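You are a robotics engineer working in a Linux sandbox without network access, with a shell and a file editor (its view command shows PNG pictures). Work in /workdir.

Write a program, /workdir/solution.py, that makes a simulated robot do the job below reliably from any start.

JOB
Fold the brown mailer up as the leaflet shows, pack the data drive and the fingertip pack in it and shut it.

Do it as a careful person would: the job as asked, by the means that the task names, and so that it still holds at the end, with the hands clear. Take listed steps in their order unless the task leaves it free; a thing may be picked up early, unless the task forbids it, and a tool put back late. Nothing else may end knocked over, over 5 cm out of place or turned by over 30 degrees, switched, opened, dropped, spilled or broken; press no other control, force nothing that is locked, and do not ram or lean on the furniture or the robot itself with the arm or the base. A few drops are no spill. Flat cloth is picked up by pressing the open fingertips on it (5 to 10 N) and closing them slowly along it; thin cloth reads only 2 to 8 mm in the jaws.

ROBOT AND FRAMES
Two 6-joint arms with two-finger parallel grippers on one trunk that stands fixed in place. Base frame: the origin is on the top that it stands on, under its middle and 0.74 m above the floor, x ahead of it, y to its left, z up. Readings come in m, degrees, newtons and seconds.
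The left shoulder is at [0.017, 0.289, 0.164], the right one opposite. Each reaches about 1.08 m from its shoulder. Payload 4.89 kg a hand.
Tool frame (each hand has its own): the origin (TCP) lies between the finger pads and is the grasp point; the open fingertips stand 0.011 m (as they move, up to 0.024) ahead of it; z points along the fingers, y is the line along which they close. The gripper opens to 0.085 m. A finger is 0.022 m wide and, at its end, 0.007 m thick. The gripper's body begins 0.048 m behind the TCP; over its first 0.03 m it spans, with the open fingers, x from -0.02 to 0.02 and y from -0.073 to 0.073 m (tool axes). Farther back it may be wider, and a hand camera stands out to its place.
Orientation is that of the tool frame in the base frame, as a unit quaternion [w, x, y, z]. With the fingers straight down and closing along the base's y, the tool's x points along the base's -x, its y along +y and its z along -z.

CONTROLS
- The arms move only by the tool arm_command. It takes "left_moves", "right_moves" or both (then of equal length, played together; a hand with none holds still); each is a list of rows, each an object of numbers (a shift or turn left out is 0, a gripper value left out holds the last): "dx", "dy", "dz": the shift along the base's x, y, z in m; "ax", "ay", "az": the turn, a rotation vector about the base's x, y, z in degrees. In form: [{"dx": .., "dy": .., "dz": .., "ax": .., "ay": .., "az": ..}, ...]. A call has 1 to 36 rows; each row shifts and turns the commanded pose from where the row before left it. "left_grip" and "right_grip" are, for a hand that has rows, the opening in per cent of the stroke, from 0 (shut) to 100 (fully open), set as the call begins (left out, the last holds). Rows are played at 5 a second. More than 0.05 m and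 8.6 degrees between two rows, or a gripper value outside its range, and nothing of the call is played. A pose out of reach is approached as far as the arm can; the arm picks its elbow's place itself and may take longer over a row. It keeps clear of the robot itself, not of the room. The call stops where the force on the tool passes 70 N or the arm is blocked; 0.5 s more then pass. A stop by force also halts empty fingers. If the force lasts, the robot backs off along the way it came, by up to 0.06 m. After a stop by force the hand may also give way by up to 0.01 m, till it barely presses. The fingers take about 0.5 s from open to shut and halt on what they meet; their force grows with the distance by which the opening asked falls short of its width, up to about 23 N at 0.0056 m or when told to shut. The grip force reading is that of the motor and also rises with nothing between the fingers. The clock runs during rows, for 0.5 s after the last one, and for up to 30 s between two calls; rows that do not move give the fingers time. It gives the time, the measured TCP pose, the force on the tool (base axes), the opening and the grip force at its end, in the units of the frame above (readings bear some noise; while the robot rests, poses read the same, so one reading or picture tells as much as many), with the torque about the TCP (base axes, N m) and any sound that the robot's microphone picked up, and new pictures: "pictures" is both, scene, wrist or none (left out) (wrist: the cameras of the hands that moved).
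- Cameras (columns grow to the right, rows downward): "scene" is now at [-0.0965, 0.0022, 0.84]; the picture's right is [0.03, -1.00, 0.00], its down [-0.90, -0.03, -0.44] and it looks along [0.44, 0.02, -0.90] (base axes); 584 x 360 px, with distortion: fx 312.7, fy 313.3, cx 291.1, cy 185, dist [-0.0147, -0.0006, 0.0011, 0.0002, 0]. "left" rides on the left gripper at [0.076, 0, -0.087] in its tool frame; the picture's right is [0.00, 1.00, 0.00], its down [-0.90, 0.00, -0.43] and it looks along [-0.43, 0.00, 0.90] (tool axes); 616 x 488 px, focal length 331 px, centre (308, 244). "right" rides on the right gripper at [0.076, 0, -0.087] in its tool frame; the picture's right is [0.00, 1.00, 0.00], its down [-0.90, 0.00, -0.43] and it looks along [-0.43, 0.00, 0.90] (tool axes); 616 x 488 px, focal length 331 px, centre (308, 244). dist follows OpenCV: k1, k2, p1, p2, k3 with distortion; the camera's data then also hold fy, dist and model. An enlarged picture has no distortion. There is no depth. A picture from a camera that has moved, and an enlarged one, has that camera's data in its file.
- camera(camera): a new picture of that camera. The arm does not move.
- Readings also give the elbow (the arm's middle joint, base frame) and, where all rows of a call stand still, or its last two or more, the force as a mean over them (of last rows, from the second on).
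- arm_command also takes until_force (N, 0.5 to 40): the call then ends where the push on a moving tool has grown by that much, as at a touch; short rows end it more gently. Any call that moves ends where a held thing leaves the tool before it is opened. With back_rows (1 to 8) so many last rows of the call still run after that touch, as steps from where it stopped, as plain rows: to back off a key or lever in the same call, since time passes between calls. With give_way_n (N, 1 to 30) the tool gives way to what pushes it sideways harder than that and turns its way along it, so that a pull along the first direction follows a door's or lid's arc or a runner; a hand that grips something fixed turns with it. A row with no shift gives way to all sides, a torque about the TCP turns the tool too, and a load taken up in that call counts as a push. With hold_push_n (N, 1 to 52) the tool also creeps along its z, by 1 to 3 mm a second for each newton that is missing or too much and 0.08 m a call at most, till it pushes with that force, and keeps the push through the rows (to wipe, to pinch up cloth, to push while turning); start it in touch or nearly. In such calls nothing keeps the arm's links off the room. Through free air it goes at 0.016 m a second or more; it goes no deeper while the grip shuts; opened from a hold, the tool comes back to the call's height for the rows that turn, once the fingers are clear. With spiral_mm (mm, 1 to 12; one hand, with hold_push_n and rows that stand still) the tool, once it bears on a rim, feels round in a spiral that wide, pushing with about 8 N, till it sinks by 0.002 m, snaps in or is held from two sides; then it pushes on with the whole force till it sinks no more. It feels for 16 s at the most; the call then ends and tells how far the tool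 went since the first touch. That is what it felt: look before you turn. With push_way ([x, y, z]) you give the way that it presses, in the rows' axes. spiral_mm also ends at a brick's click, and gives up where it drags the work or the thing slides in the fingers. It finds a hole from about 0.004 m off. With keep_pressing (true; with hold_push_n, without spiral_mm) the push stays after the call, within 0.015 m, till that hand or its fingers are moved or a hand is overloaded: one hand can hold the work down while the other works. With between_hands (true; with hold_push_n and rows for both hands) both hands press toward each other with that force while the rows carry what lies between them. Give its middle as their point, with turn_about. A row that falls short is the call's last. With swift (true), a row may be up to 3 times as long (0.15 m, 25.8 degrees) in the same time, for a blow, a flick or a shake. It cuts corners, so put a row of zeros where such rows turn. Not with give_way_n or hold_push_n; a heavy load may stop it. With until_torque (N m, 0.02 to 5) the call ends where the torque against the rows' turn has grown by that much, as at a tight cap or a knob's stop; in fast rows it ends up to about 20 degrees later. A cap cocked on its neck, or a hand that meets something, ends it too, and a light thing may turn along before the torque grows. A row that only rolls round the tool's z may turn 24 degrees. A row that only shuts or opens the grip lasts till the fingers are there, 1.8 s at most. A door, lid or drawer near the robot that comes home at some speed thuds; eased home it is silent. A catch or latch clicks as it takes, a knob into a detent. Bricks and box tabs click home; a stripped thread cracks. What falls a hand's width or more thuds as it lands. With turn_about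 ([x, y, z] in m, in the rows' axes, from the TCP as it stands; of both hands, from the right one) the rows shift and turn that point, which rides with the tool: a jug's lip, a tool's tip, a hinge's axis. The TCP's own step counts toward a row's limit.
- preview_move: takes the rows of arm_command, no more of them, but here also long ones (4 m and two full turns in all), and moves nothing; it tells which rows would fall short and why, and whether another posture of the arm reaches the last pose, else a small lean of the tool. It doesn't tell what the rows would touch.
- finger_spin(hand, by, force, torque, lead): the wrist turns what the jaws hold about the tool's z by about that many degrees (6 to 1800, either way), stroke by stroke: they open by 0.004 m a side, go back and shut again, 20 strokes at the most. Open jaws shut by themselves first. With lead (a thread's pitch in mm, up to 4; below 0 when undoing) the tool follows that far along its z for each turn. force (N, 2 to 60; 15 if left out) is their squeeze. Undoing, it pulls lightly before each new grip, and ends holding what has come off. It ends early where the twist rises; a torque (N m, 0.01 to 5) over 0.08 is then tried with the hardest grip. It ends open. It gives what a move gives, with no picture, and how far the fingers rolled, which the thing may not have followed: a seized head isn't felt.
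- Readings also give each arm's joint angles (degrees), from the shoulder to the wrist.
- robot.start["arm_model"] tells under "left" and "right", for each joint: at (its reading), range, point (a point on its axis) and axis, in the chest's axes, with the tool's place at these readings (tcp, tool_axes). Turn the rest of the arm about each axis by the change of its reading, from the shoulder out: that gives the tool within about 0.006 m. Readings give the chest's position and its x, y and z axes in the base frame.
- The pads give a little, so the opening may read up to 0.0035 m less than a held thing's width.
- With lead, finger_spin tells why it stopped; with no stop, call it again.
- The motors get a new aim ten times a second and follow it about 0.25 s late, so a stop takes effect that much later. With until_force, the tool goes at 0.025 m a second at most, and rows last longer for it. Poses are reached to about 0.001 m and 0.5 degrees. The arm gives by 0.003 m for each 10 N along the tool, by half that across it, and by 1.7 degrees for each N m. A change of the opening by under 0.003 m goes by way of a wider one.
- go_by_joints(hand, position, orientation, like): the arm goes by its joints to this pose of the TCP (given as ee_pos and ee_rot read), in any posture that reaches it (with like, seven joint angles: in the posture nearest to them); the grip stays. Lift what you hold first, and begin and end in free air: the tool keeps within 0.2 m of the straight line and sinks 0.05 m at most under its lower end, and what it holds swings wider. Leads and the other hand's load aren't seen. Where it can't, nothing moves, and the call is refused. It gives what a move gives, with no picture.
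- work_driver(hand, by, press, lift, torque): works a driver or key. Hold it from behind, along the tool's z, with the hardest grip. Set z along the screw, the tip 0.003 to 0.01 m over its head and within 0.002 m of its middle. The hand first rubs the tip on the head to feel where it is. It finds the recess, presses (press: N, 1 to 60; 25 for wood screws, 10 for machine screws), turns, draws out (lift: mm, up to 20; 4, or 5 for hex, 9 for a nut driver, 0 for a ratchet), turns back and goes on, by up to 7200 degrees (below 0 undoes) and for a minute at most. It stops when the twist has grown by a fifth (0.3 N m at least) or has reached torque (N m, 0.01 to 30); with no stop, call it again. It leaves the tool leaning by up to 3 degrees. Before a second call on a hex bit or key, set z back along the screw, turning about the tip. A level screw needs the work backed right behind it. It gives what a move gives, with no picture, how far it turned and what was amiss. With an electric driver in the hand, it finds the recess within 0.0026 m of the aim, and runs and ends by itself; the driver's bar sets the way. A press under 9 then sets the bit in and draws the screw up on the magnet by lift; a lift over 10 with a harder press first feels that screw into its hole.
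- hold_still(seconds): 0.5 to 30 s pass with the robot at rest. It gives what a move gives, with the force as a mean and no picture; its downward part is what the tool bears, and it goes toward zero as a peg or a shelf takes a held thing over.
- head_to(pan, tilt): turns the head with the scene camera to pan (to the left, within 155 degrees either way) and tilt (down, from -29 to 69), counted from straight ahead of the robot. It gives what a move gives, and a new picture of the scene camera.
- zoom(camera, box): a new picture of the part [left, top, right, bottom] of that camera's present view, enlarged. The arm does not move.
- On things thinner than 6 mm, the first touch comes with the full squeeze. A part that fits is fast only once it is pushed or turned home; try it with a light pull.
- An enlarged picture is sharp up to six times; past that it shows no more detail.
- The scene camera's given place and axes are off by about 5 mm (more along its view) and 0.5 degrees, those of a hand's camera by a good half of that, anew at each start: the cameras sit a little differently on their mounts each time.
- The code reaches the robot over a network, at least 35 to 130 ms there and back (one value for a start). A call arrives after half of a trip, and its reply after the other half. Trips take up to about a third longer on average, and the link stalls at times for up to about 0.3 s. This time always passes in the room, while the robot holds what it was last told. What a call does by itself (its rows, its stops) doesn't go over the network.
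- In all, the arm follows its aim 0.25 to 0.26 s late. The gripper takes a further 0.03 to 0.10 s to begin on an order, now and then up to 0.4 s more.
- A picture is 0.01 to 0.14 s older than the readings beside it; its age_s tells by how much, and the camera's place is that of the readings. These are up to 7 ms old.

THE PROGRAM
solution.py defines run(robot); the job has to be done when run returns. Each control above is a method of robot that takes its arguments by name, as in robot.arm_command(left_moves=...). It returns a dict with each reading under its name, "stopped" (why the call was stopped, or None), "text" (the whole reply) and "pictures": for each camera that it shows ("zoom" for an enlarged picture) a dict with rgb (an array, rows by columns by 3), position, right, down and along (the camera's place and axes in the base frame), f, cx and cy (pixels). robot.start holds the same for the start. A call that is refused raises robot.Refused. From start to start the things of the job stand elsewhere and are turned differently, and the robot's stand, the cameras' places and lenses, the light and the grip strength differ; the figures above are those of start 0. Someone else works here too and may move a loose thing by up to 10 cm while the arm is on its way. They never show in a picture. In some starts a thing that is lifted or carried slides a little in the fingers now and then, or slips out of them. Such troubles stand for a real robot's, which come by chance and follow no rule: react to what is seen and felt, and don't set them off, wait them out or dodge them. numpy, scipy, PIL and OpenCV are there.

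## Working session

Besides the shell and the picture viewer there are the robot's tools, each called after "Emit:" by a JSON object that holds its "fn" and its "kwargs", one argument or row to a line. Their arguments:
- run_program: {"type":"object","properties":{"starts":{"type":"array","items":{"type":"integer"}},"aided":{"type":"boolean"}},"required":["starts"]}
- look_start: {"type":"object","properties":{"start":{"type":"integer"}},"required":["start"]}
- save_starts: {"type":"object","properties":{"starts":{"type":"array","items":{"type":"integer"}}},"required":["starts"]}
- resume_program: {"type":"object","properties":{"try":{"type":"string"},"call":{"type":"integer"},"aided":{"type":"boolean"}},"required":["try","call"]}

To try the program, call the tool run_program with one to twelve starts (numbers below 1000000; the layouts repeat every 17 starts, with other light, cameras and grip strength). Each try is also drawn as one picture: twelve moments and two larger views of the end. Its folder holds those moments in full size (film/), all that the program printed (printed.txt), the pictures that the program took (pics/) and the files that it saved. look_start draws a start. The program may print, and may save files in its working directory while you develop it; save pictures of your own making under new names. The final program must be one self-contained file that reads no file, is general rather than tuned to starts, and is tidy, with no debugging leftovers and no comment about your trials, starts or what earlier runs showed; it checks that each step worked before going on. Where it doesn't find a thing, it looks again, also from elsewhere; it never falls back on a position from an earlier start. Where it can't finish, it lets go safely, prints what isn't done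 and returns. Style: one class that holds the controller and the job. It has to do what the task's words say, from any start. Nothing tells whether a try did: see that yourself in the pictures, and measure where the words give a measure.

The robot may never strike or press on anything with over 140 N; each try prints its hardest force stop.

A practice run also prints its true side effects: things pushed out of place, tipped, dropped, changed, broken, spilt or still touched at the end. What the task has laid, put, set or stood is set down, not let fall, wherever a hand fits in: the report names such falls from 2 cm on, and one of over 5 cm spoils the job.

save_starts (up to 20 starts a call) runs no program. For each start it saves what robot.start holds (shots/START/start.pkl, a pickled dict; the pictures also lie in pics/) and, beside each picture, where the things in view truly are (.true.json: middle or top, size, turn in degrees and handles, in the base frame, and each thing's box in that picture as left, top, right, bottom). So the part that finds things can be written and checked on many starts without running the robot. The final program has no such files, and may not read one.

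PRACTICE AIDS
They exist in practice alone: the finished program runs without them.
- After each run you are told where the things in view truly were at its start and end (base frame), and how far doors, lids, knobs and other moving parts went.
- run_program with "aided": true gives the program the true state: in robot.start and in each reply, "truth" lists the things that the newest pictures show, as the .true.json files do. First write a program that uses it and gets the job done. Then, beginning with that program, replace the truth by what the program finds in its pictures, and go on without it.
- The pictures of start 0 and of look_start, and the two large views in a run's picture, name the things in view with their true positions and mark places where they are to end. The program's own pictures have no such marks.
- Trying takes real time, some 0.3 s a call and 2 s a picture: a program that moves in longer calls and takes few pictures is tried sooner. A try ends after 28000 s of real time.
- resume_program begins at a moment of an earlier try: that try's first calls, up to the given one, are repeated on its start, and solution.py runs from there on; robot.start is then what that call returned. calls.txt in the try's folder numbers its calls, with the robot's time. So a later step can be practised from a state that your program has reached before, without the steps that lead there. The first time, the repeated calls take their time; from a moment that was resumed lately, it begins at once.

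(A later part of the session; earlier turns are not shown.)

```bash
cd /workdir; sed -n 1,420p solution.py
```

```text
"""Fold a roll-end mailer from its flat blank, pack two things in it and shut it.

Lengths are in mm and angles in degrees; metres appear only at the robot's interface.
The box frame has its origin under the middle of the mailer's floor, u toward the front wall,
v to the left and z up. A side of the box, and a hand, is +1 for left and -1 for right;
an end is +1 for the front wall and -1 for the back wall, which carries the lid.
A pose is a pair (position of the TCP, rotation).
"""
import itertools

import cv2
import numpy as np
from scipy.optimize import least_squares
from scipy.spatial.transform import Rotation as Rot

LEFT, RIGHT = 1, -1
FRONT, BACK = 1, -1
HAND = {LEFT: 'left', RIGHT: 'right'}
UP = np.array([0., 0., 1.])
DOWN = Rot.from_quat([0, 1, 0, 0])

# The blank: thickness, and where its creases lie.
CARD = 3.0
END_CREASE, SIDE_CREASE, EAR_CREASE, WING_CREASE = 66.5, 108.0, 105.2, 97.2
WALL, LID, TUCK, WALL_TOP = 63.2, 130.6, 57.0, 6.7
EAR_END = 167.2

# The opening of the jaws that puts one finger on the tuck flap and the other over the lid.
LID_GAP = 42

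# How far the room's wall, which the elbows could reach, lies behind the table's front edge.
ROOM_DEPTH = 740

# The things to pack: length, width and height inside any bevel, their colour, and their width in the jaws.
ITEMS = {'data drive': ((85., 49., 15.), 'dark', 52.), 'fingertip pack': ((75., 48., 20.), 'blue', 48.)}


# ---------------------------------------------------------------- geometry

def vec(*values):
    return np.array(values, float)


def cs(angle):
    return np.cos(np.radians(angle)), np.sin(np.radians(angle))


def wrap(angle, period=360):
    return (angle + period / 2) % period - period / 2


def rx(angle):
    return Rot.from_rotvec([np.radians(angle), 0, 0])


def ry(angle):
    return Rot.from_rotvec([0, np.radians(angle), 0])


def rz(angle):
    return Rot.from_rotvec([0, 0, np.radians(angle)])


def span(start, end, step=7.5):
    """Even steps from start (left out) to end."""
    return np.linspace(start, end, int(abs(end - start) / step) + 2)[1:]


def near(place, other, distance, angle):
    return np.linalg.norm(place[:2] - other[:2]) < distance and abs(place[2] - other[2]) < angle


def sliding(place, goal, distance=7.5, angle=2.25):
    """Places (x, y, yaw) in small steps from place (left out) to goal."""
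    count = np.ceil(np.linalg.norm(goal[:2] - place[:2]) / distance + abs(goal[2] - place[2]) / angle)
    return list(np.linspace(place, goal, int(count) + 1)[1:])


def rectangle(u0, u1, v0, v1):
    return [(u0, v0), (u1, v0), (u1, v1), (u0, v1)]


def blank_panels():
    """Each panel of the flat blank: its parent, a point on its crease, the crease's axis, its outline."""
    lid, tuck = -END_CREASE - WALL, -END_CREASE - WALL - LID
    top = SIDE_CREASE + WALL
    inner = top + WALL_TOP
    panels = {
        'floor': (None, (0, 0), (0, 0), rectangle(-END_CREASE, END_CREASE, -SIDE_CREASE, SIDE_CREASE)),
        ('wall', FRONT): ('floor', (END_CREASE, 0), (0, -1), rectangle(END_CREASE, 129, -EAR_CREASE, EAR_CREASE)),
        ('wall', BACK): ('floor', (-END_CREASE, 0), (0, 1), rectangle(lid, -END_CREASE, -EAR_CREASE, EAR_CREASE)),
        'lid': (('wall', BACK), (lid, 0), (0, 1), rectangle(tuck, lid, -WING_CREASE, WING_CREASE)),
        'tuck': ('lid', (tuck, 0), (0, 1), [(tuck, -91.3), (tuck, 91.3), (-300, 91.3), (-312, 85), (tuck - TUCK, 72),
                                            (tuck - TUCK, -72), (-312, -85), (-300, -91.3)]),
    }
    for s in (LEFT, RIGHT):
        def add(name, parent, crease, outline):
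            panels[name] = (parent, (0, s * crease), (s, 0), [(u, s * v) for u, v in outline])
        for e in (FRONT, BACK):
            add(('ear', e, s), ('wall', e), EAR_CREASE, [(e * u, v) for u, v in (
                (69.5, EAR_CREASE), (127.5, EAR_CREASE), (125.5, 142.5), (112, EAR_END), (69.5, EAR_END))])
        add(('outer', s), 'floor', SIDE_CREASE, rectangle(-68, 68, SIDE_CREASE, top))
        add(('top', s), ('outer', s), top, rectangle(-64, 64, top, inner))
        add(('inner', s), ('top', s), inner, [(-63.5, inner), (63.5, inner), (61, 240.5), (-61, 240.5)])
        add(('wing', s), 'lid', WING_CREASE, [(-132.5, WING_CREASE), (-141, 117), (-160, 135), (-188, 151),
                                              (-233.5, 151), (-253, WING_CREASE)])
    return panels


def side_angles(side, outer, top, inner):
    return {('outer', side): outer, ('top', side): top, ('inner', side): inner}


def side_doubts(side):
    """A side wall is locked, sprung open after rolling, sprung back after raising, or flat."""
    return [side_angles(side, *angles) for angles in ((90, 88, 92), (51, 32, 68), (51, 20, 30), (48, 0, 0), (0, 0, 0))]


PANELS = blank_panels()
FORMED = {('wall', FRONT): 90, ('wall', BACK): 90, **side_angles(LEFT, 90, 90, 90), **side_angles(RIGHT, 90, 90, 90)}
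WALL_DOUBTS = [[{('wall', end): angle} for angle in (0, 15, 30, 45, 60, 72, 82)] for end in (BACK, FRONT)]
LID_DOUBTS = [[{'lid': lid, 'tuck': tuck} for lid, tuck in (
    (0, 0), (3, 58), (20, 60), (30, 60), (38, 60), (45, 60), (52, 60), (72, 100), (80, 96), (89, 91))]]


def mailer_plates(place, fold):
    """The mailer at place (x, y, yaw) with its creases at the angles in fold.

    A plate is (rotation matrix, offset, outline, thickness).
    """
    plates = {}
    for name, (parent, point, axis, outline) in PANELS.items():
        if parent is None:
            turn, offset = rz(place[2]).as_matrix(), vec(place[0], place[1], 0)
        else:
            crease = vec(*point, CARD / 2)
            bend = cv2.Rodrigues(vec(*axis, 0) * np.radians(fold.get(name, 0)))[0]
            turn, offset = plates[parent][:2]
            turn, offset = turn @ bend, offset + turn @ (crease - bend @ crease)
        plates[name] = (turn, offset, np.array(outline, float), CARD)
    return plates


def item_plates(name, place, z=0.):
    length, width, height = ITEMS[name][0]
    outline = np.array(rectangle(-length / 2, length / 2, -width / 2, width / 2))
    return {name: (rz(place[2]).as_matrix(), vec(place[0], place[1], z), outline, height)}


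def plate_corners(plate):
    turn, offset, outline, thickness = plate
    return np.vstack([np.c_[outline, np.full(len(outline), z)] for z in (0, thickness)]) @ turn.T + offset


def plate_distance(plate, points):
    """Distance of each point from a convex plate."""
    turn, offset, outline, thickness = plate
    local = (points - offset) @ turn
    edge = np.roll(outline, -1, 0) - outline
    arm = local[:, None, :2] - outline
    along = np.clip((arm * edge).sum(-1) / (edge * edge).sum(-1), 0, 1)
    aside = np.linalg.norm(arm - along[..., None] * edge, axis=-1).min(1)
    cross = edge[:, 0] * arm[..., 1] - edge[:, 1] * arm[..., 0]
    aside[(cross >= 0).all(1) | (cross <= 0).all(1)] = 0
    return np.hypot(aside, np.maximum(np.abs(local[:, 2] - thickness / 2) - thickness / 2, 0))


# ---------------------------------------------------------------- pictures
# A view is a dict: camera, position, axes (right, down, along as columns), focal, centre, dist,
# rgb (the table is white at 1) and clear (0 where the robot is in the way).

def corrected(view, error):
    """The view with its camera shifted (mm) and turned (degrees) in its own axes."""
    turn = cv2.Rodrigues(np.radians(error[3:]))[0]
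    return dict(view, position=view['position'] + view['axes'] @ error[:3], axes=view['axes'] @ turn)


def project(view, points):
    """Pixels of points, and the size of a pixel at each of them."""
    local = (points - view['position']) @ view['axes']
    depth = np.maximum(local[..., 2], 20)
    x, y = np.clip(local[..., 0] / depth, -3, 3), np.clip(local[..., 1] / depth, -3, 3)
    k1, k2, p1, p2, k3 = view['dist']
    r2 = np.minimum(x * x + y * y, 3)
    radial = 1 + r2 * (k1 + r2 * (k2 + r2 * k3))
    bent = np.stack([x * radial + 2 * p1 * x * y + p2 * (r2 + 2 * x * x),
                     y * radial + p1 * (r2 + 2 * y * y) + 2 * p2 * x * y], -1)
    return bent * view['focal'] + view['centre'], depth / view['focal'][0]


def sample(image, pixels, outside=0.):
    """The image's values at rows of pixels."""
    return cv2.remap(image, pixels.astype(np.float32), None, cv2.INTER_LINEAR,
                     borderMode=cv2.BORDER_CONSTANT, borderValue=outside)


def clear_of(view, spheres):
    """An image that is 0 where the spheres are seen, else 1."""
    clear = np.ones(view['rgb'].shape[:2], np.float32)
    spheres = spheres[(spheres[:, :3] - view['position']) @ view['axes'][:, 2] > spheres[:, 3] + 20]
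    for (x, y), size, radius in zip(*project(view, spheres[:, :3]), spheres[:, 3]):
        cv2.circle(clear, (int(x), int(y)), int((radius + 3) / size), 0, -1)
    return clear


def colour_maps(view, colour):
    """Two images: how surely (-1 to 1) a pixel has the colour, and a level that steps at its edges."""
    if colour not in view:
        rgb = cv2.GaussianBlur(view['rgb'], (0, 0), 0.7)
        red, green, blue = cv2.split(rgb)
        total = red + green + blue + 0.05
        if colour == 'brown':
            level = red - blue
            sure = np.minimum(level / total - 0.075, (green - blue) / total - 0.035) / 0.035
        elif colour == 'blue':
            level = -red
            sure = ((blue - red) / np.clip(total, 0.7, 1.2) - 0.14) / 0.08
        else:
            level = -np.maximum(red, blue)
            bright = cv2.blur(cv2.dilate(cv2.blur(np.maximum(red, blue), (5, 5)), np.ones((61, 61))), (21, 21))
            sure = (0.6 + level / np.maximum(bright, 0.5)) / 0.08
        view[colour] = np.clip(sure, -1, 1) * view['clear'], level
    return view[colour]


def silhouette(view, plates):
    mask = np.zeros(view['rgb'].shape[:2], np.uint8)
    for plate in plates.values():
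        pixels = project(view, plate_corners(plate))[0]
        cv2.fillConvexPoly(mask, cv2.convexHull(np.round(pixels * 16).astype(np.int32)), 1, shift=4)
    return mask.astype(np.float32)


def outline_points(view, plates, spacing=4):
    """Points on the plates' outline in a view: their plates' names, their places on them, outward normals."""
    mask = silhouette(view, plates)
    found = {}
    for name, (turn, offset, outline, thickness) in plates.items():
        local, edge = [], []
        for a, b in zip(outline, np.roll(outline, -1, 0)):
            count = int(np.linalg.norm(b - a) / spacing) + 1
            local += [(*(a + (b - a) * (i + 0.5) / count), 0) for i in range(count)]
            edge += [(*(b - a) / np.linalg.norm(b - a), 0)] * count
        low, edge = np.array(local), np.array(edge)
        high = low + thickness * UP
        at_low, at_high, ahead, middle = (project(view, p @ turn.T + offset)[0] for p in (
            low, high, low + edge, (low + high).mean(0) / 2))
        normal = (ahead - at_low) @ np.array([[0., -1], [1, 0]])
        normal /= np.linalg.norm(normal, axis=1, keepdims=True) + 1e-9
        normal *= np.sign((((at_low + at_high) / 2 - middle) * normal).sum(1))[:, None]
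        upper = (((at_high - at_low) * normal).sum(1) > 0)[:, None]
        pixels = np.where(upper, at_high, at_low)
        free = sample(mask, pixels[:, None] + normal[:, None] * vec(2.5, 5)[:, None], 1).max(1) < 0.5
        if free.any():
            found[name] = np.where(upper, high, low)[free], normal[free]
    return found


def match_edges(view, plates, colour, reach):
    """Pair the plates' outline with the nearest edges of the colour, at most reach mm away.

    Gives the pairs (plate, points on it, normals, pixels) and how many outline points there were.
    """
    sure, level = colour_maps(view, colour)
    pairs, total = [], 0
    for name, (local, normal) in outline_points(view, plates).items():
        pixels, scale = project(view, local @ plates[name][0].T + plates[name][1])
        half = int(2 * max(reach / scale.mean(), 2))
        steps = np.arange(-half - 6, half + 7) / 2
        line = pixels[:, None] + normal[:, None] * steps[:, None]
        is_in, value = sample(sure, line, np.nan), sample(level, line, np.nan)
        middle = np.arange(6, len(steps) - 6)
        step = sum(value[:, middle - k] - value[:, middle + k] for k in (1, 2, 3))
        real = (is_in[:, middle - 6] > 0) & (is_in[:, middle + 6] < 0)
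        step = np.nan_to_num(np.where(real, step, 0))
        best = (step * (1 - 0.4 * np.abs(steps[middle]) / steps[middle[-1]])).argmax(1)
        rows = np.flatnonzero((best > 0) & (best < len(middle) - 1))
        before, peak, after = (step[rows, best[rows] + k] for k in (-1, 0, 1))
        good = (before > 0) & (after > 0)
        shift = np.clip(0.5 * (before - after) / np.minimum(before - 2 * peak + after, -1e-6), -1, 1)
        rows, distance = rows[good], (steps[middle[best[rows]]] + shift / 2)[good]
        total += (np.abs(is_in[:, [half, half + 12]]) > 0).all(1).sum()
        if len(rows):
            pairs.append((name, local[rows], normal[rows], pixels[rows] + normal[rows] * distance[:, None]))
    return pairs, total


def edge_errors(view, plates, pairs):
    errors = [np.zeros(0)]
    for name, local, normal, target in pairs:
        pixels, scale = project(view, local @ plates[name][0].T + plates[name][1])
        errors.append(((pixels - target) * normal).sum(1) * scale)
    return np.concatenate(errors)


def fit_outline(model, guess, spread, colour, reaches):
    """Fit the parameters of model, which gives (views, plates), to the colour's edges.

    Gives the parameters and the share of the outline that then lies on an edge.
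    """
    guess, spread = np.array(guess, float), np.array(spread, float)
    values = guess.copy()
    for reach in reaches:
        views, plates = model(values)
        matches = [match_edges(view, plates, colour, reach) for view in views]

        def errors(trial):
            views, plates = model(trial)
            return np.concatenate([edge_errors(view, plates, pairs) for view, (pairs, _) in zip(views, matches)])

        def softened(trial):
            error, soft = errors(trial), max(reach / 4, 0.7)
            return np.r_[np.sign(error) * np.sqrt(np.log1p((error / soft) ** 2)) * soft / 2, (trial - guess) / spread]

        values = least_squares(softened, values, x_scale=spread, max_nfev=6).x
    return values, (np.abs(errors(values)) < 2).sum() / max(sum(total for _, total in matches), 1)


def overlap(views, place, fold):
    """Area (square cm) of the mailer's silhouette that is card, less the area that is not."""
    plates = mailer_plates(place, fold)
    return sum((silhouette(view, plates) * colour_maps(view, 'brown')[0]).sum()
               * project(view, plates['floor'][1])[1] ** 2 for view in views) / 100


def search_place(view, probes, xs, ys, yaws):
    """The place (x, y, yaw) where the view best shows the probes' colours, and that score.

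    A probe is (colour, 1 to have it or -1 not to, points relative to the place). The score, -1 to 1, is
    midway between the probes' mean and the worst of them; what lies outside a picture counts nothing.
    """
    def scores(grid, yaw, stride):
        each = [sign * sample(colour_maps(view, colour)[0],
                              project(view, grid[:, None] + rz(yaw).apply(points[::stride]))[0]).mean(1)
                for colour, sign, points in probes]
        return (np.mean(each, 0) + np.min(each, 0)) / 2

    grid = np.array([(x, y, 0) for x in xs for y in ys], float)
    best = None, -np.inf
    for yaw in yaws:
        likely = grid[np.argsort(-scores(grid, yaw, 6))[:200]]
        score = scores(likely, yaw, 1)
        if score.max() > best[1]:
            best = vec(*likely[score.argmax(), :2], yaw), score.max()
    return best


def ring(length, width, z):
    """Points round a rectangle."""
    corners = np.array(rectangle(-length / 2, length / 2, -width / 2, width / 2))
    return np.array([(*(a + (b - a) * f), z) for a, b in zip(corners, np.roll(corners, -1, 0))
                     for f in np.arange(8) / 8])


def item_probes(name, face_up):
    """A thing's colour along its rim, and none of it round about. The dark thing has a bright label on its face."""
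    (length, width, height), colour, _ = ITEMS[name]
    rim = ring(length - 9, width - 9, height)
    probes = [(colour, 1, rim), (colour, -1, ring(length + 30, width + 30, height / 2))]
    if colour == 'dark':
        probes.append(('blue', -1, rim))
        if face_up:
            probes.append((colour, -1, ring(30, 22, height)))
    return probes


def mailer_probes(view, place, fold):
    """Points that are card, and points just outside the outline as this view sees it."""
    plates = mailer_plates(place, fold)
    inside, outside = [], []
    for name, (local, normal) in outline_points(view, plates, spacing=15).items():
        points = local @ plates[name][0].T + plates[name][1]
        outward = 10 * normal @ view['axes'][:, :2].T
        inside.append(points - outward)
        outside.append(points + outward)
    return [('brown', sign, rz(-place[2]).apply(np.vstack(points) - vec(*place[:2], 0)))
            for sign, points in ((1, inside), (-1, outside))]


def locate_mailer(views, place, fold):
    """The share of the mailer's outline that is found, its place and its crease angles, from a guess at both.

    Where the guess leads to a poor fit, other leans of the back wall are tried, and then other places.
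    """
    def fit(place, fold):
        values, share = fit_outline(lambda x: (views, mailer_plates(x[:3], dict(zip(fold, x[3:])))),
                                    [*place, *fold.values()], [20, 20, 8] + [3] * len(fold), 'brown', (14, 6, 3))
        return share, values[:3], dict(zip(fold, values[3:]))

    def best_lean(place):
        fits = [fit(place, fold)]
        for change in (-7, 7, -14):
            if fold.get(('wall', BACK)) and max(share for share, _, _ in fits) < 0.88:
                fits.append(fit(place, {**fold, ('wall', BACK): fold['wall', BACK] + change}))
        return max(fits, key=lambda result: result[0])

    nearby = best_lean(place)
    if nearby[0] > 0.7:
        return nearby
    shifts = np.arange(-150, 151, 10)
    found, _ = search_place(views[0], mailer_probes(views[0], place, fold), place[0] + shifts, place[1] + shifts,
                            place[2] + np.arange(-44, 45, 4))
    return max(nearby, best_lean(found), key=lambda result: result[0])


def inside_box(view, place, name):
    """Where in the box (u, v) a thing lies; None if it isn't there."""
    grid = np.array([[(u, v, 15.) for u in range(-60, 61, 2)] for v in range(-96, 97, 2)])
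    pixels = project(view, grid @ rz(place[2]).as_matrix().T + vec(*place[:2], 0))[0]
    blue, brown = (sample(colour_maps(view, colour)[0], pixels) for colour in ('blue', 'brown'))
    mask = blue > 0 if ITEMS[name][1] == 'blue' else (blue < 0) & (brown < 0)
    mask = cv2.morphologyEx(mask.astype(np.uint8), cv2.MORPH_OPEN, np.ones((3, 3))) > 0
    return grid[mask, :2].mean(0) if 4 * mask.sum() > 0.45 * np.prod(ITEMS[name][0][:2]) else None


def table_edge(view):
    """The x of the table's front edge."""
    xs, ys = np.arange(250., 600), np.arange(-450., 450, 10)
    pixels = project(view, np.array([[(x, y, 0) for x in xs] for y in ys]))[0]
    level = -sample(colour_maps(view, 'dark')[1], pixels, np.nan)
```

```bash
cd /workdir; cat > tmp/chk.py <<'E'
import glob,os,sys,cv2,numpy as np
def pick(d):
    fs=sorted(glob.glob(d+'/pics/*.png'),key=lambda f:int(os.path.basename(f).split('_')[0]))
    it=[(int(os.path.basename(f).split('_')[0]),os.path.basename(f).split('_')[1][:-4],f) for f in fs]
    lone=[]
    for i,(n,c,f) in enumerate(it[:-3]):
        if c in('left','right') and [x[1] for x in it[i+1:i+4]]==['left','right','zoom'] and n>100: lone.append(f)
    return lone[-1], it[-1][2]
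ds=[d for p in sys.argv[1:] for d in sorted(glob.glob(p))]
for k,out in enumerate(('tmp/in.png','tmp/end.png')):
    o=[]
    for d in ds:
        f=pick(d)[k]; i=cv2.imread(f); s=min(400/i.shape[1],320/i.shape[0]); i=cv2.resize(i,None,fx=s,fy=s,interpolation=cv2.INTER_AREA)
        c=np.zeros((320,400,3),np.uint8); c[:i.shape[0],:i.shape[1]]=i[:320,:400]
        cv2.putText(c,d.split('start')[1]+' '+os.path.basename(f)[:-4],(3,16),0,0.55,(0,0,255),2); o.append(c)
    while len(o)%4:o.append(o[0]*0)
    cv2.imwrite(out,np.vstack([np.hstack(o[r:r+4]) for r in range(0,len(o),4)]))
E
python tmp/chk.py 'runs/058_*'
```

```text
(no output)
```

View /workdir/tmp/in.png

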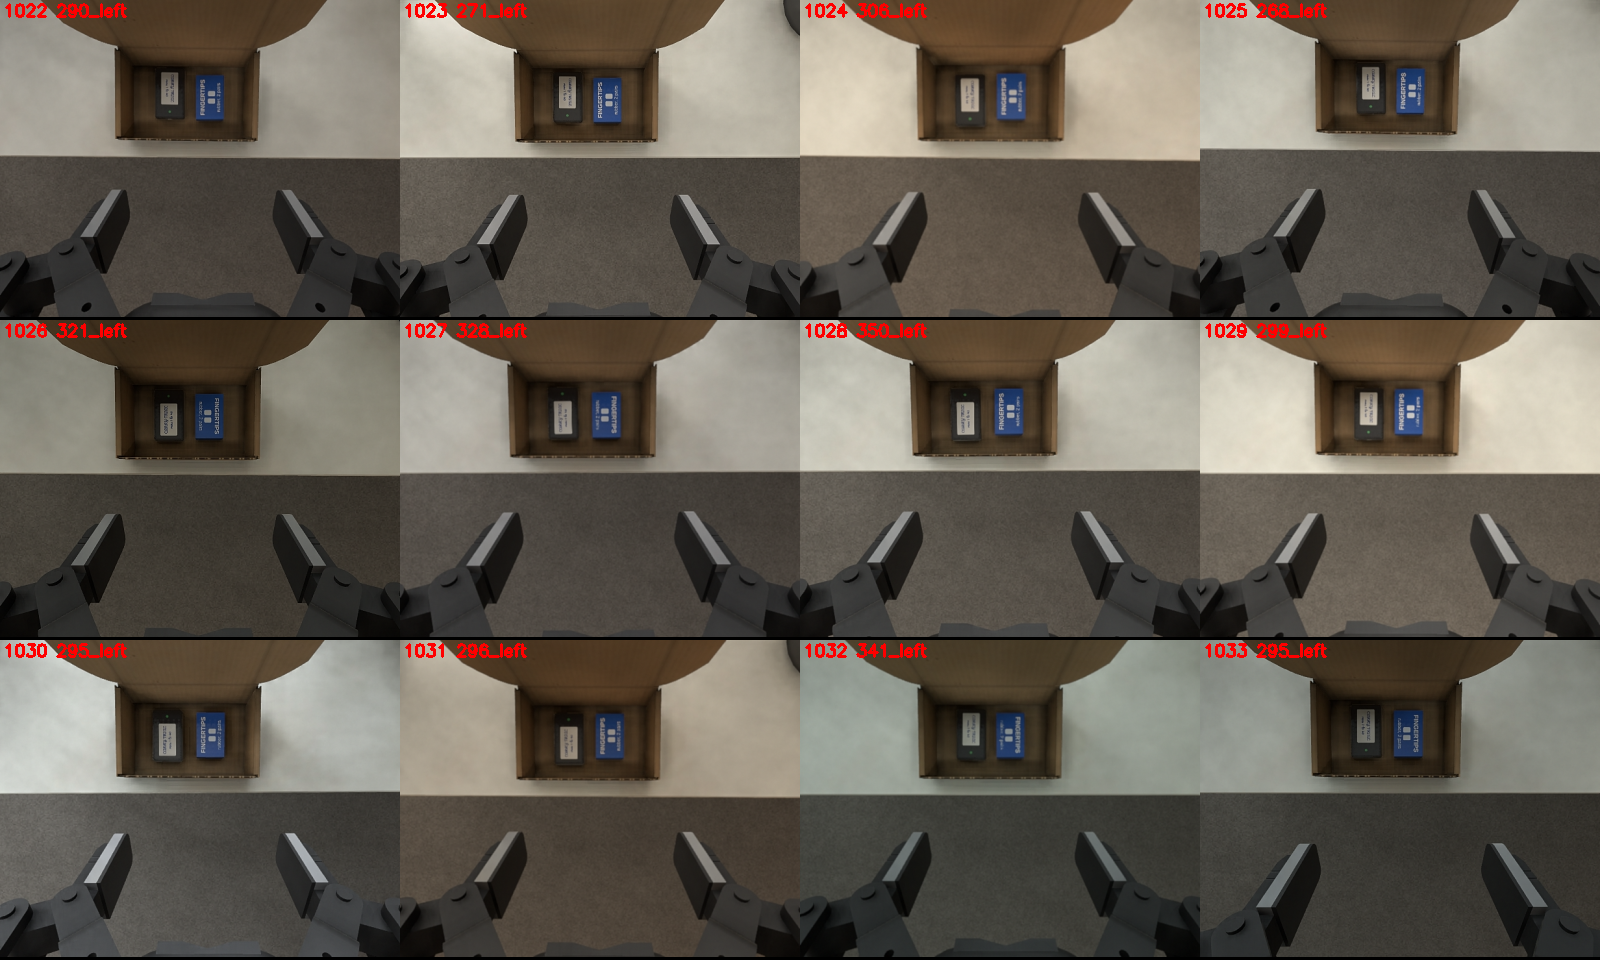

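View /workdir/tmp/end.png

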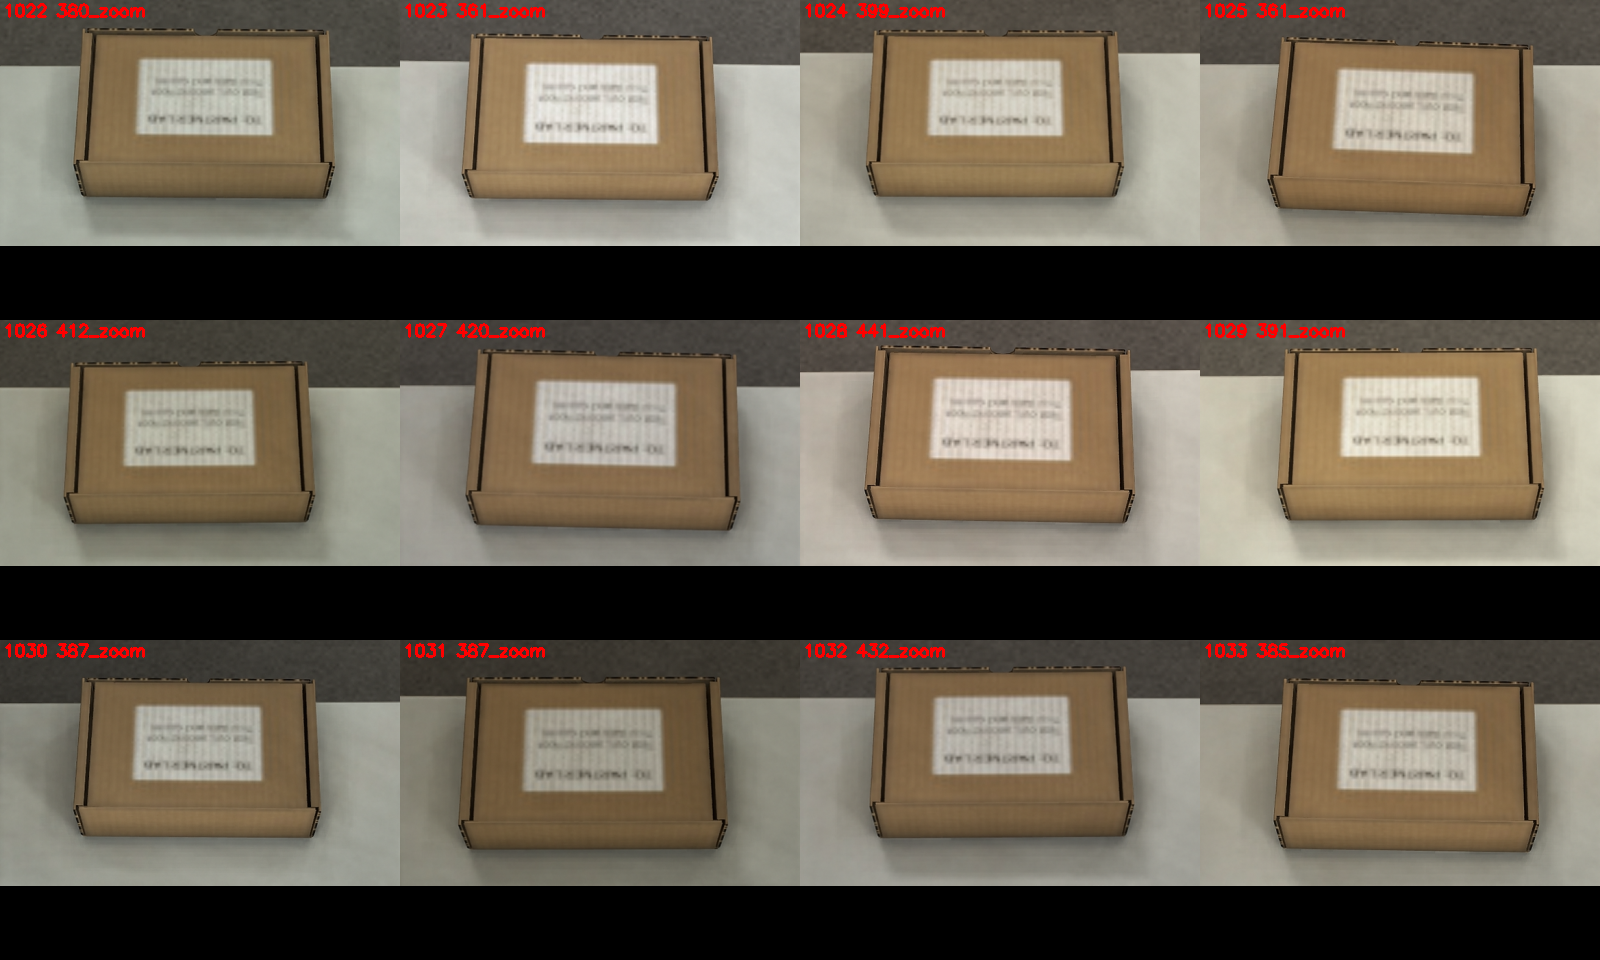

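Emit:
{"fn": "run_program", "kwargs": {
  "starts": [1034,1035,1036,1037,1038,1039,1040,1041,1042,1043,1044,1045]
}}

```text
start 1034: the program ran to its end; ended at 743 s after 339 calls; force stops 0; side effects: none; picture: runs/059_start1034/film.png
truly, at the start (base frame, m): brown mailer middle [0.258, 0.024, 0.002], turned 106.0 degrees; data drive middle [0.272, -0.331, 0.008], turned 65.0 degrees; brown mailer inside top [0.254, 0.023, 0.003], turned 106.0 degrees; fingertip pack middle [0.284, 0.338, 0.01], turned -145.0 degrees; brown mailer left front ear middle [0.388, -0.08, 0.002], turned to -0.0 degrees (shut 90.0, open 0.0); brown mailer right front ear middle [0.315, 0.18, 0.002], turned to -0.0 degrees (shut 90.0, open 0.0); brown mailer left inner wall middle [0.315, -0.177, 0.002], turned to 0.0 degrees (shut 90.0, open 0.0); brown mailer left wall top middle [0.306, -0.144, 0.002], turned to 0.0 degrees (shut 90.0, open 0.0); brown mailer left outer wall middle [0.296, -0.111, 0.002], turned to 0.0 degrees (shut 90.0, open 0.0); brown mailer front wall middle [0.352, 0.051, 0.002], turned to 0.0 degrees (shut 90.0, open 0.0); brown mailer right inner wall middle [0.202, 0.226, 0.002], turned to 0.0 degrees (shut 90.0, open 0.0); brown mailer right wall top middle [0.211, 0.193, 0.002], turned to 0.0 degrees (shut 90.0, open 0.0); brown mailer right outer wall middle [0.221, 0.159, 0.002], turned to 0.0 degrees (shut 90.0, open 0.0)
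truly, at the end (base frame, m): brown mailer middle [0.311, 0.002, 0.002], turned 90.0 degrees; brown mailer right wall top middle [0.311, 0.107, 0.064], turned to 93.1 degrees (shut 90.0, open 0.0); brown mailer left wall top middle [0.312, -0.104, 0.064], turned to 93.4 degrees (shut 90.0, open 0.0); brown mailer right outer wall middle [0.311, 0.11, 0.033], turned to 89.6 degrees (shut 90.0, open 0.0); brown mailer left outer wall middle [0.312, -0.107, 0.033], turned to 89.6 degrees (shut 90.0, open 0.0); brown mailer right lid wing middle [0.312, 0.098, 0.039], turned to 92.0 degrees (shut 90.0, open 0.0); brown mailer right inner wall middle [0.311, 0.103, 0.033], turned to 86.2 degrees (shut 90.0, open 0.0); brown mailer left lid wing middle [0.312, -0.094, 0.04], turned to 92.4 degrees (shut 90.0, open 0.0); brown mailer left inner wall middle [0.312, -0.1, 0.033], turned to 86.0 degrees (shut 90.0, open 0.0); brown mailer lid middle [0.311, 0.002, 0.063], turned to 90.0 degrees (shut 90.0, open 0.0); brown mailer front wall middle [0.378, 0.002, 0.033], turned to 88.7 degrees (shut 90.0, open 0.0); brown mailer tuck flap middle [0.375, 0.002, 0.033], turned to 89.6 degrees (shut 90.0, open 0.0); brown mailer back wall middle [0.245, 0.001, 0.033], turned to 91.2 degrees (shut 90.0, open 0.0)
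truly, parts that move: brown mailer left front ear turns from 90 (shut) to 0 (open) degrees: -0 at the start, -2.7 to 151.2 on the way, 89.6 at the end; brown mailer right front ear turns from 90 (shut) to 0 (open) degrees: -0 at the start, -0 to 153.1 on the way, 89.6 at the end; brown mailer left inner wall turns from 90 (shut) to 0 (open) degrees: 0 at the start, 0 to 109.1 on the way, 86 at the end; brown mailer left wall top turns from 90 (shut) to 0 (open) degrees: 0 at the start, -0.1 to 99.1 on the way, 93.4 at the end; brown mailer left outer wall turns from 90 (shut) to 0 (open) degrees: 0 at the start, -3.1 to 90.4 on the way, 89.6 at the end; brown mailer front wall turns from 90 (shut) to 0 (open) degrees: 0 at the start, -0.4 to 134.3 on the way, 88.7 at the end; brown mailer right inner wall turns from 90 (shut) to 0 (open) degrees: 0 at the start, 0 to 110 on the way, 86.2 at the end; brown mailer right wall top turns from 90 (shut) to 0 (open) degrees: 0 at the start, 0 to 99.1 on the way, 93.1 at the end
While packing the data drive: a finger meets something on the way down to the data drive
The mailer is folded, packed and shut.

start 1035: the program ran to its end; ended at 792 s after 363 calls; force stops 0; side effects: none; picture: runs/059_start1035/film.png
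truly, at the start (base frame, m): brown mailer middle [0.281, 0.009, 0.002], turned 118.0 degrees; data drive middle [0.227, -0.351, 0.008], turned 53.0 degrees; brown mailer inside top [0.277, 0.007, 0.003], turned 118.0 degrees; fingertip pack middle [0.2, 0.316, 0.01], turned -92.0 degrees; brown mailer front wall middle [0.367, 0.055, 0.002], turned to 0.0 degrees (shut 90.0, open 0.0); brown mailer left inner wall middle [0.378, -0.176, 0.002], turned to 0.0 degrees (shut 90.0, open 0.0); brown mailer right front ear middle [0.303, 0.174, 0.002], turned to -0.0 degrees (shut 90.0, open 0.0); brown mailer left front ear middle [0.429, -0.065, 0.002], turned to -0.0 degrees (shut 90.0, open 0.0); brown mailer left wall top middle [0.362, -0.146, 0.002], turned to 0.0 degrees (shut 90.0, open 0.0); brown mailer left outer wall middle [0.346, -0.115, 0.002], turned to 0.0 degrees (shut 90.0, open 0.0)
truly, at the end (base frame, m): brown mailer middle [0.359, 0.005, 0.002], turned 89.0 degrees; brown mailer right wall top middle [0.36, 0.111, 0.064], turned to 91.7 degrees (shut 90.0, open 0.0); brown mailer left wall top middle [0.358, -0.1, 0.065], turned to 86.2 degrees (shut 90.0, open 0.0); brown mailer right outer wall middle [0.36, 0.114, 0.033], turned to 89.6 degrees (shut 90.0, open 0.0); brown mailer right lid wing middle [0.361, 0.101, 0.04], turned to 92.3 degrees (shut 90.0, open 0.0); brown mailer left outer wall middle [0.358, -0.103, 0.033], turned to 89.6 degrees (shut 90.0, open 0.0); brown mailer right inner wall middle [0.36, 0.107, 0.033], turned to 87.7 degrees (shut 90.0, open 0.0); brown mailer left lid wing middle [0.359, -0.091, 0.039], turned to 90.9 degrees (shut 90.0, open 0.0); brown mailer left inner wall middle [0.358, -0.096, 0.034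], turned to 93.1 degrees (shut 90.0, open 0.0); brown mailer lid middle [0.359, 0.005, 0.063], turned to 90.0 degrees (shut 90.0, open 0.0); brown mailer tuck flap middle [0.423, 0.005, 0.034], turned to 89.6 degrees (shut 90.0, open 0.0); brown mailer front wall middle [0.426, 0.005, 0.033], turned to 88.6 degrees (shut 90.0, open 0.0); brown mailer back wall middle [0.293, 0.006, 0.033], turned to 91.2 degrees (shut 90.0, open 0.0)
truly, parts that move: brown mailer front wall turns from 90 (shut) to 0 (open) degrees: 0 at the start, 0 to 134.9 on the way, 88.6 at the end; brown mailer left inner wall turns from 90 (shut) to 0 (open) degrees: 0 at the start, 0 to 109.6 on the way, 93.1 at the end; brown mailer right front ear turns from 90 (shut) to 0 (open) degrees: -0 at the start, -0.6 to 150.6 on the way, 89.6 at the end; brown mailer left front ear turns from 90 (shut) to 0 (open) degrees: -0 at the start, -2.2 to 153.8 on the way, 89.6 at the end; brown mailer left wall top turns from 90 (shut) to 0 (open) degrees: 0 at the start, 0 to 98.7 on the way, 86.2 at the end; brown mailer left outer wall turns from 90 (shut) to 0 (open) degrees: 0 at the start, -1.7 to 90.4 on the way, 89.6 at the end; brown mailer left back ear turns from 90 (shut) to 0 (open) degrees: 0 at the start, -33.4 to 146.2 on the way, 89.6 at the end; brown mailer right outer wall turns from 90 (shut) to 0 (open) degrees: 0 at the start, -0.9 to 90.4 on the way, 89.6 at the end
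While packing the data drive: the data drive caught on something on its way down
The mailer is folded, packed and shut.

start 1036: the program ran to its end; ended at 709 s after 319 calls; force stops 0; side effects: none; picture: runs/059_start1036/film.png
truly, at the start (base frame, m): brown mailer middle [0.255, -0.044, 0.002], turned 102.0 degrees; data drive middle [0.276, -0.39, 0.008], turned 60.0 degrees; brown mailer inside top [0.251, -0.045, 0.003], turned 102.0 degrees; fingertip pack middle [0.19, 0.277, 0.01], turned -52.0 degrees; brown mailer right front ear middle [0.321, 0.108, 0.002], turned to -0.0 degrees (shut 90.0, open 0.0); brown mailer front wall middle [0.351, -0.023, 0.002], turned to 0.0 degrees (shut 90.0, open 0.0); brown mailer left front ear middle [0.378, -0.155, 0.002], turned to -0.0 degrees (shut 90.0, open 0.0); brown mailer right outer wall middle [0.225, 0.093, 0.002], turned to 0.0 degrees (shut 90.0, open 0.0); brown mailer right wall top middle [0.218, 0.127, 0.002], turned to 0.0 degrees (shut 90.0, open 0.0); brown mailer right inner wall middle [0.211, 0.16, 0.002], turned to 0.0 degrees (shut 90.0, open 0.0)
truly, at the end (base frame, m): brown mailer middle [0.318, 0.004, 0.002], turned 90.0 degrees; brown mailer right wall top middle [0.317, 0.11, 0.064], turned to 93.7 degrees (shut 90.0, open 0.0); brown mailer left wall top middle [0.319, -0.101, 0.065], turned to 89.7 degrees (shut 90.0, open 0.0); brown mailer right outer wall middle [0.317, 0.113, 0.033], turned to 89.6 degrees (shut 90.0, open 0.0); brown mailer left outer wall middle [0.319, -0.104, 0.033], turned to 89.6 degrees (shut 90.0, open 0.0); brown mailer right lid wing middle [0.318, 0.101, 0.039], turned to 91.8 degrees (shut 90.0, open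 0.0); brown mailer right inner wall middle [0.317, 0.106, 0.033], turned to 85.7 degrees (shut 90.0, open 0.0); brown mailer left lid wing middle [0.319, -0.092, 0.039], turned to 92.3 degrees (shut 90.0, open 0.0); brown mailer left inner wall middle [0.319, -0.097, 0.034], turned to 89.6 degrees (shut 90.0, open 0.0); brown mailer lid middle [0.318, 0.004, 0.063], turned to 90.3 degrees (shut 90.0, open 0.0); brown mailer front wall middle [0.385, 0.005, 0.033], turned to 88.5 degrees (shut 90.0, open 0.0); brown mailer tuck flap middle [0.382, 0.005, 0.033], turned to 89.3 degrees (shut 90.0, open 0.0); brown mailer back wall middle [0.252, 0.004, 0.033], turned to 91.2 degrees (shut 90.0, open 0.0)
truly, parts that move: brown mailer right front ear turns from 90 (shut) to 0 (open) degrees: -0 at the start, -0 to 151.6 on the way, 89.6 at the end; brown mailer front wall turns from 90 (shut) to 0 (open) degrees: 0 at the start, -0.7 to 133.1 on the way, 88.5 at the end; brown mailer left front ear turns from 90 (shut) to 0 (open) degrees: -0 at the start, -5.1 to 152.2 on the way, 89.6 at the end; brown mailer right outer wall turns from 90 (shut) to 0 (open) degrees: 0 at the start, -0.6 to 90.4 on the way, 89.6 at the end; brown mailer right wall top turns from 90 (shut) to 0 (open) degrees: 0 at the start, 0 to 99.1 on the way, 93.7 at the end; brown mailer right inner wall turns from 90 (shut) to 0 (open) degrees: 0 at the start, 0 to 108.9 on the way, 85.7 at the end; brown mailer left outer wall turns from 90 (shut) to 0 (open) degrees: 0 at the start, -2.3 to 90.4 on the way, 89.6 at the end; brown mailer left wall top turns from 90 (shut) to 0 (open) degrees: 0 at the start, 0 to 98.8 on the way, 89.7 at the end
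The mailer is folded, packed and shut.

start 1037: the program ran to its end; ended at 706 s after 317 calls; force stops 0; side effects: none; picture: runs/059_start1037/film.png
truly, at the start (base frame, m): brown mailer middle [0.309, -0.043, 0.002], turned 115.0 degrees; data drive middle [0.298, -0.397, 0.008], turned 86.0 degrees; brown mailer inside top [0.305, -0.045, 0.003], turned 115.0 degrees; fingertip pack middle [0.193, 0.295, 0.01], turned -58.0 degrees; brown mailer front wall middle [0.397, -0.001, 0.002], turned to 0.0 degrees (shut 90.0, open 0.0); brown mailer right front ear middle [0.338, 0.12, 0.002], turned to -0.0 degrees (shut 90.0, open 0.0); brown mailer left inner wall middle [0.398, -0.232, 0.002], turned to 0.0 degrees (shut 90.0, open 0.0); brown mailer left front ear middle [0.454, -0.124, 0.002], turned to -0.0 degrees (shut 90.0, open 0.0); brown mailer left wall top middle [0.383, -0.201, 0.002], turned to 0.0 degrees (shut 90.0, open 0.0); brown mailer right outer wall middle [0.249, 0.083, 0.002], turned to 0.0 degrees (shut 90.0, open 0.0); brown mailer left outer wall middle [0.368, -0.17, 0.002], turned to 0.0 degrees (shut 90.0, open 0.0); brown mailer right wall top middle [0.234, 0.115, 0.002], turned to 0.0 degrees (shut 90.0, open 0.0); brown mailer right inner wall middle [0.219, 0.146, 0.002], turned to 0.0 degrees (shut 90.0, open 0.0)
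truly, at the end (base frame, m): brown mailer middle [0.368, 0.001, 0.002], turned 91.0 degrees; brown mailer right wall top middle [0.367, 0.106, 0.064], turned to 91.7 degrees (shut 90.0, open 0.0); brown mailer left wall top middle [0.37, -0.104, 0.064], turned to 91.9 degrees (shut 90.0, open 0.0); brown mailer right outer wall middle [0.367, 0.11, 0.033], turned to 89.6 degrees (shut 90.0, open 0.0); brown mailer left outer wall middle [0.37, -0.107, 0.033], turned to 89.6 degrees (shut 90.0, open 0.0); brown mailer right lid wing middle [0.368, 0.098, 0.04], turned to 91.7 degrees (shut 90.0, open 0.0); brown mailer right inner wall middle [0.367, 0.103, 0.033], turned to 87.6 degrees (shut 90.0, open 0.0); brown mailer left lid wing middle [0.37, -0.095, 0.04], turned to 91.8 degrees (shut 90.0, open 0.0); brown mailer left inner wall middle [0.369, -0.1, 0.033], turned to 87.4 degrees (shut 90.0, open 0.0); brown mailer lid middle [0.368, 0.001, 0.063], turned to 89.7 degrees (shut 90.0, open 0.0); brown mailer tuck flap middle [0.432, 0.002, 0.034], turned to 89.9 degrees (shut 90.0, open 0.0); brown mailer front wall middle [0.435, 0.002, 0.033], turned to 88.7 degrees (shut 90.0, open 0.0); brown mailer back wall middle [0.302, 0.0, 0.033], turned to 91.2 degrees (shut 90.0, open 0.0)
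truly, parts that move: brown mailer front wall turns from 90 (shut) to 0 (open) degrees: 0 at the start, 0 to 133.6 on the way, 88.7 at the end; brown mailer right front ear turns from 90 (shut) to 0 (open) degrees: -0 at the start, -0 to 152 on the way, 89.6 at the end; brown mailer left inner wall turns from 90 (shut) to 0 (open) degrees: 0 at the start, 0 to 109.4 on the way, 87.4 at the end; brown mailer left front ear turns from 90 (shut) to 0 (open) degrees: -0 at the start, -3.2 to 152.1 on the way, 89.6 at the end; brown mailer left wall top turns from 90 (shut) to 0 (open) degrees: 0 at the start, 0 to 99.2 on the way, 91.9 at the end; brown mailer right outer wall turns from 90 (shut) to 0 (open) degrees: 0 at the start, -0.6 to 90.4 on the way, 89.6 at the end; brown mailer left outer wall turns from 90 (shut) to 0 (open) degrees: 0 at the start, -2.5 to 90.4 on the way, 89.6 at the end; brown mailer right wall top turns from 90 (shut) to 0 (open) degrees: 0 at the start, 0 to 98.9 on the way, 91.7 at the end
The mailer is folded, packed and shut.

start 1038: the program ran to its end; ended at 731 s after 342 calls; force stops 0; side effects: none; picture: runs/059_start1038/film.png
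truly, at the start (base frame, m): brown mailer middle [0.269, 0.108, 0.002], turned 76.0 degrees; data drive middle [0.294, -0.283, 0.008], turned 77.0 degrees; brown mailer inside top [0.265, 0.109, 0.003], turned 76.0 degrees; fingertip pack middle [0.216, 0.434, 0.01], turned -118.0 degrees; brown mailer left front ear middle [0.33, -0.046, 0.002], turned to -0.0 degrees (shut 90.0, open 0.0); brown mailer front wall middle [0.364, 0.084, 0.002], turned to 0.0 degrees (shut 90.0, open 0.0); brown mailer left outer wall middle [0.235, -0.027, 0.002], turned to 0.0 degrees (shut 90.0, open 0.0); brown mailer left wall top middle [0.226, -0.061, 0.002], turned to 0.0 degrees (shut 90.0, open 0.0); brown mailer right front ear middle [0.396, 0.215, 0.002], turned to -0.0 degrees (shut 90.0, open 0.0); brown mailer left inner wall middle [0.218, -0.094, 0.002], turned to 0.0 degrees (shut 90.0, open 0.0)
truly, at the end (base frame, m): brown mailer middle [0.372, -0.005, 0.002], turned 89.0 degrees; brown mailer left wall top middle [0.369, -0.11, 0.065], turned to 89.6 degrees (shut 90.0, open 0.0); brown mailer right wall top middle [0.375, 0.1, 0.064], turned to 91.3 degrees (shut 90.0, open 0.0); brown mailer left outer wall middle [0.369, -0.113, 0.033], turned to 89.6 degrees (shut 90.0, open 0.0); brown mailer left lid wing middle [0.37, -0.101, 0.039], turned to 91.9 degrees (shut 90.0, open 0.0); brown mailer left inner wall middle [0.369, -0.106, 0.034], turned to 89.8 degrees (shut 90.0, open 0.0); brown mailer right outer wall middle [0.375, 0.104, 0.033], turned to 89.6 degrees (shut 90.0, open 0.0); brown mailer right lid wing middle [0.375, 0.091, 0.039], turned to 92.1 degrees (shut 90.0, open 0.0); brown mailer right inner wall middle [0.374, 0.097,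 0.033], turned to 88.0 degrees (shut 90.0, open 0.0); brown mailer lid middle [0.372, -0.005, 0.063], turned to 90.5 degrees (shut 90.0, open 0.0); brown mailer front wall middle [0.439, -0.007, 0.033], turned to 88.6 degrees (shut 90.0, open 0.0); brown mailer tuck flap middle [0.436, -0.006, 0.033], turned to 89.2 degrees (shut 90.0, open 0.0); brown mailer back wall middle [0.306, -0.003, 0.033], turned to 91.2 degrees (shut 90.0, open 0.0)
truly, parts that move: brown mailer left front ear turns from 90 (shut) to 0 (open) degrees: -0 at the start, -0 to 148.5 on the way, 89.6 at the end; brown mailer front wall turns from 90 (shut) to 0 (open) degrees: 0 at the start, -0.4 to 134.2 on the way, 88.6 at the end; brown mailer left outer wall turns from 90 (shut) to 0 (open) degrees: 0 at the start, -0.5 to 90.4 on the way, 89.6 at the end; brown mailer left wall top turns from 90 (shut) to 0 (open) degrees: 0 at the start, 0 to 98.7 on the way, 89.6 at the end; brown mailer right front ear turns from 90 (shut) to 0 (open) degrees: -0 at the start, -3.1 to 154.8 on the way, 89.6 at the end; brown mailer left inner wall turns from 90 (shut) to 0 (open) degrees: 0 at the start, 0 to 110 on the way, 89.8 at the end; brown mailer right outer wall turns from 90 (shut) to 0 (open) degrees: 0 at the start, -2.8 to 90.4 on the way, 89.6 at the end; brown mailer right wall top turns from 90 (shut) to 0 (open) degrees: 0 at the start, 0 to 99.5 on the way, 91.3 at the end
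The mailer is folded, packed and shut.

start 1039: the program ran to its end; ended at 765 s after 337 calls; force stops 0; side effects: none; picture: runs/059_start1039/film.png
truly, at the start (base frame, m): brown mailer middle [0.278, -0.135, 0.002], turned 64.0 degrees; brown mailer inside top [0.274, -0.133, 0.003], turned 64.0 degrees; fingertip pack middle [0.318, 0.262, 0.01], turned 113.0 degrees; brown mailer right front ear middle [0.424, -0.056, 0.002], turned to -0.0 degrees (shut 90.0, open 0.0); brown mailer right inner wall middle [0.369, 0.053, 0.002], turned to 0.0 degrees (shut 90.0, open 0.0); brown mailer right wall top middle [0.354, 0.022, 0.002], turned to 0.0 degrees (shut 90.0, open 0.0); brown mailer right outer wall middle [0.339, -0.009, 0.002], turned to 0.0 degrees (shut 90.0, open 0.0); brown mailer right back ear middle [0.25, 0.029, 0.002], turned to 0.0 degrees (shut 90.0, open 0.0); brown mailer front wall middle [0.366, -0.178, 0.002], turned to 0.0 degrees (shut 90.0, open 0.0); brown mailer back wall middle [0.19, -0.092, 0.002], turned to -0.0 degrees (shut 90.0, open 0.0); brown mailer right lid wing middle [0.154, 0.059, 0.002], turned to 0.0 degrees (shut 90.0, open 0.0)
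truly, at the end (base frame, m): brown mailer middle [0.36, 0.001, 0.002], turned 89.0 degrees; brown mailer right wall top middle [0.362, 0.107, 0.065], turned to 88.8 degrees (shut 90.0, open 0.0); brown mailer left wall top middle [0.358, -0.104, 0.064], turned to 93.1 degrees (shut 90.0, open 0.0); brown mailer right outer wall middle [0.362, 0.11, 0.033], turned to 89.6 degrees (shut 90.0, open 0.0); brown mailer left outer wall middle [0.358, -0.107, 0.033], turned to 89.6 degrees (shut 90.0, open 0.0); brown mailer right lid wing middle [0.362, 0.097, 0.039], turned to 92.5 degrees (shut 90.0, open 0.0); brown mailer right inner wall middle [0.362, 0.103, 0.034], turned to 90.6 degrees (shut 90.0, open 0.0); brown mailer left lid wing middle [0.359, -0.094, 0.039], turned to 92.8 degrees (shut 90.0, open 0.0); brown mailer left inner wall middle [0.358, -0.1, 0.033], turned to 86.3 degrees (shut 90.0, open 0.0); brown mailer lid middle [0.36, 0.001, 0.063], turned to 90.2 degrees (shut 90.0, open 0.0); brown mailer tuck flap middle [0.424, 0.0, 0.033], turned to 89.4 degrees (shut 90.0, open 0.0); brown mailer front wall middle [0.427, 0.0, 0.033], turned to 88.5 degrees (shut 90.0, open 0.0); brown mailer back wall middle [0.294, 0.003, 0.033], turned to 91.2 degrees (shut 90.0, open 0.0)
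truly, parts that move: brown mailer right front ear turns from 90 (shut) to 0 (open) degrees: -0 at the start, -0 to 149.4 on the way, 89.6 at the end; brown mailer right inner wall turns from 90 (shut) to 0 (open) degrees: 0 at the start, 0 to 109.1 on the way, 90.6 at the end; brown mailer right wall top turns from 90 (shut) to 0 (open) degrees: 0 at the start, 0 to 99.1 on the way, 88.8 at the end; brown mailer right outer wall turns from 90 (shut) to 0 (open) degrees: 0 at the start, -1.2 to 90.4 on the way, 89.6 at the end; brown mailer right back ear turns from 90 (shut) to 0 (open) degrees: 0 at the start, -38.6 to 148.8 on the way, 89.6 at the end; brown mailer front wall turns from 90 (shut) to 0 (open) degrees: 0 at the start, -0.3 to 134.3 on the way, 88.5 at the end; brown mailer back wall turns from 90 (shut) to 0 (open) degrees: -0 at the start, -0 to 150.8 on the way, 91.2 at the end; brown mailer right lid wing turns from 90 (shut) to 0 (open) degrees: 0 at the start, 0 to 157 on the way, 92.5 at the end
While packing the fingertip pack: the fingertip pack is not where it was
The mailer is folded, packed and shut.

start 1040: the program ran to its end; ended at 692 s after 314 calls; force stops 0; side effects: none; picture: runs/059_start1040/film.png
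truly, at the start (base frame, m): brown mailer middle [0.184, -0.084, 0.002], turned 80.0 degrees; data drive middle [0.236, -0.417, 0.008], turned 20.0 degrees; brown mailer inside top [0.18, -0.083, 0.003], turned 80.0 degrees; fingertip pack middle [0.13, 0.278, 0.01], turned 111.0 degrees; brown mailer right front ear middle [0.303, 0.032, 0.002], turned to -0.0 degrees (shut 90.0, open 0.0); brown mailer front wall middle [0.281, -0.101, 0.002], turned to 0.0 degrees (shut 90.0, open 0.0)
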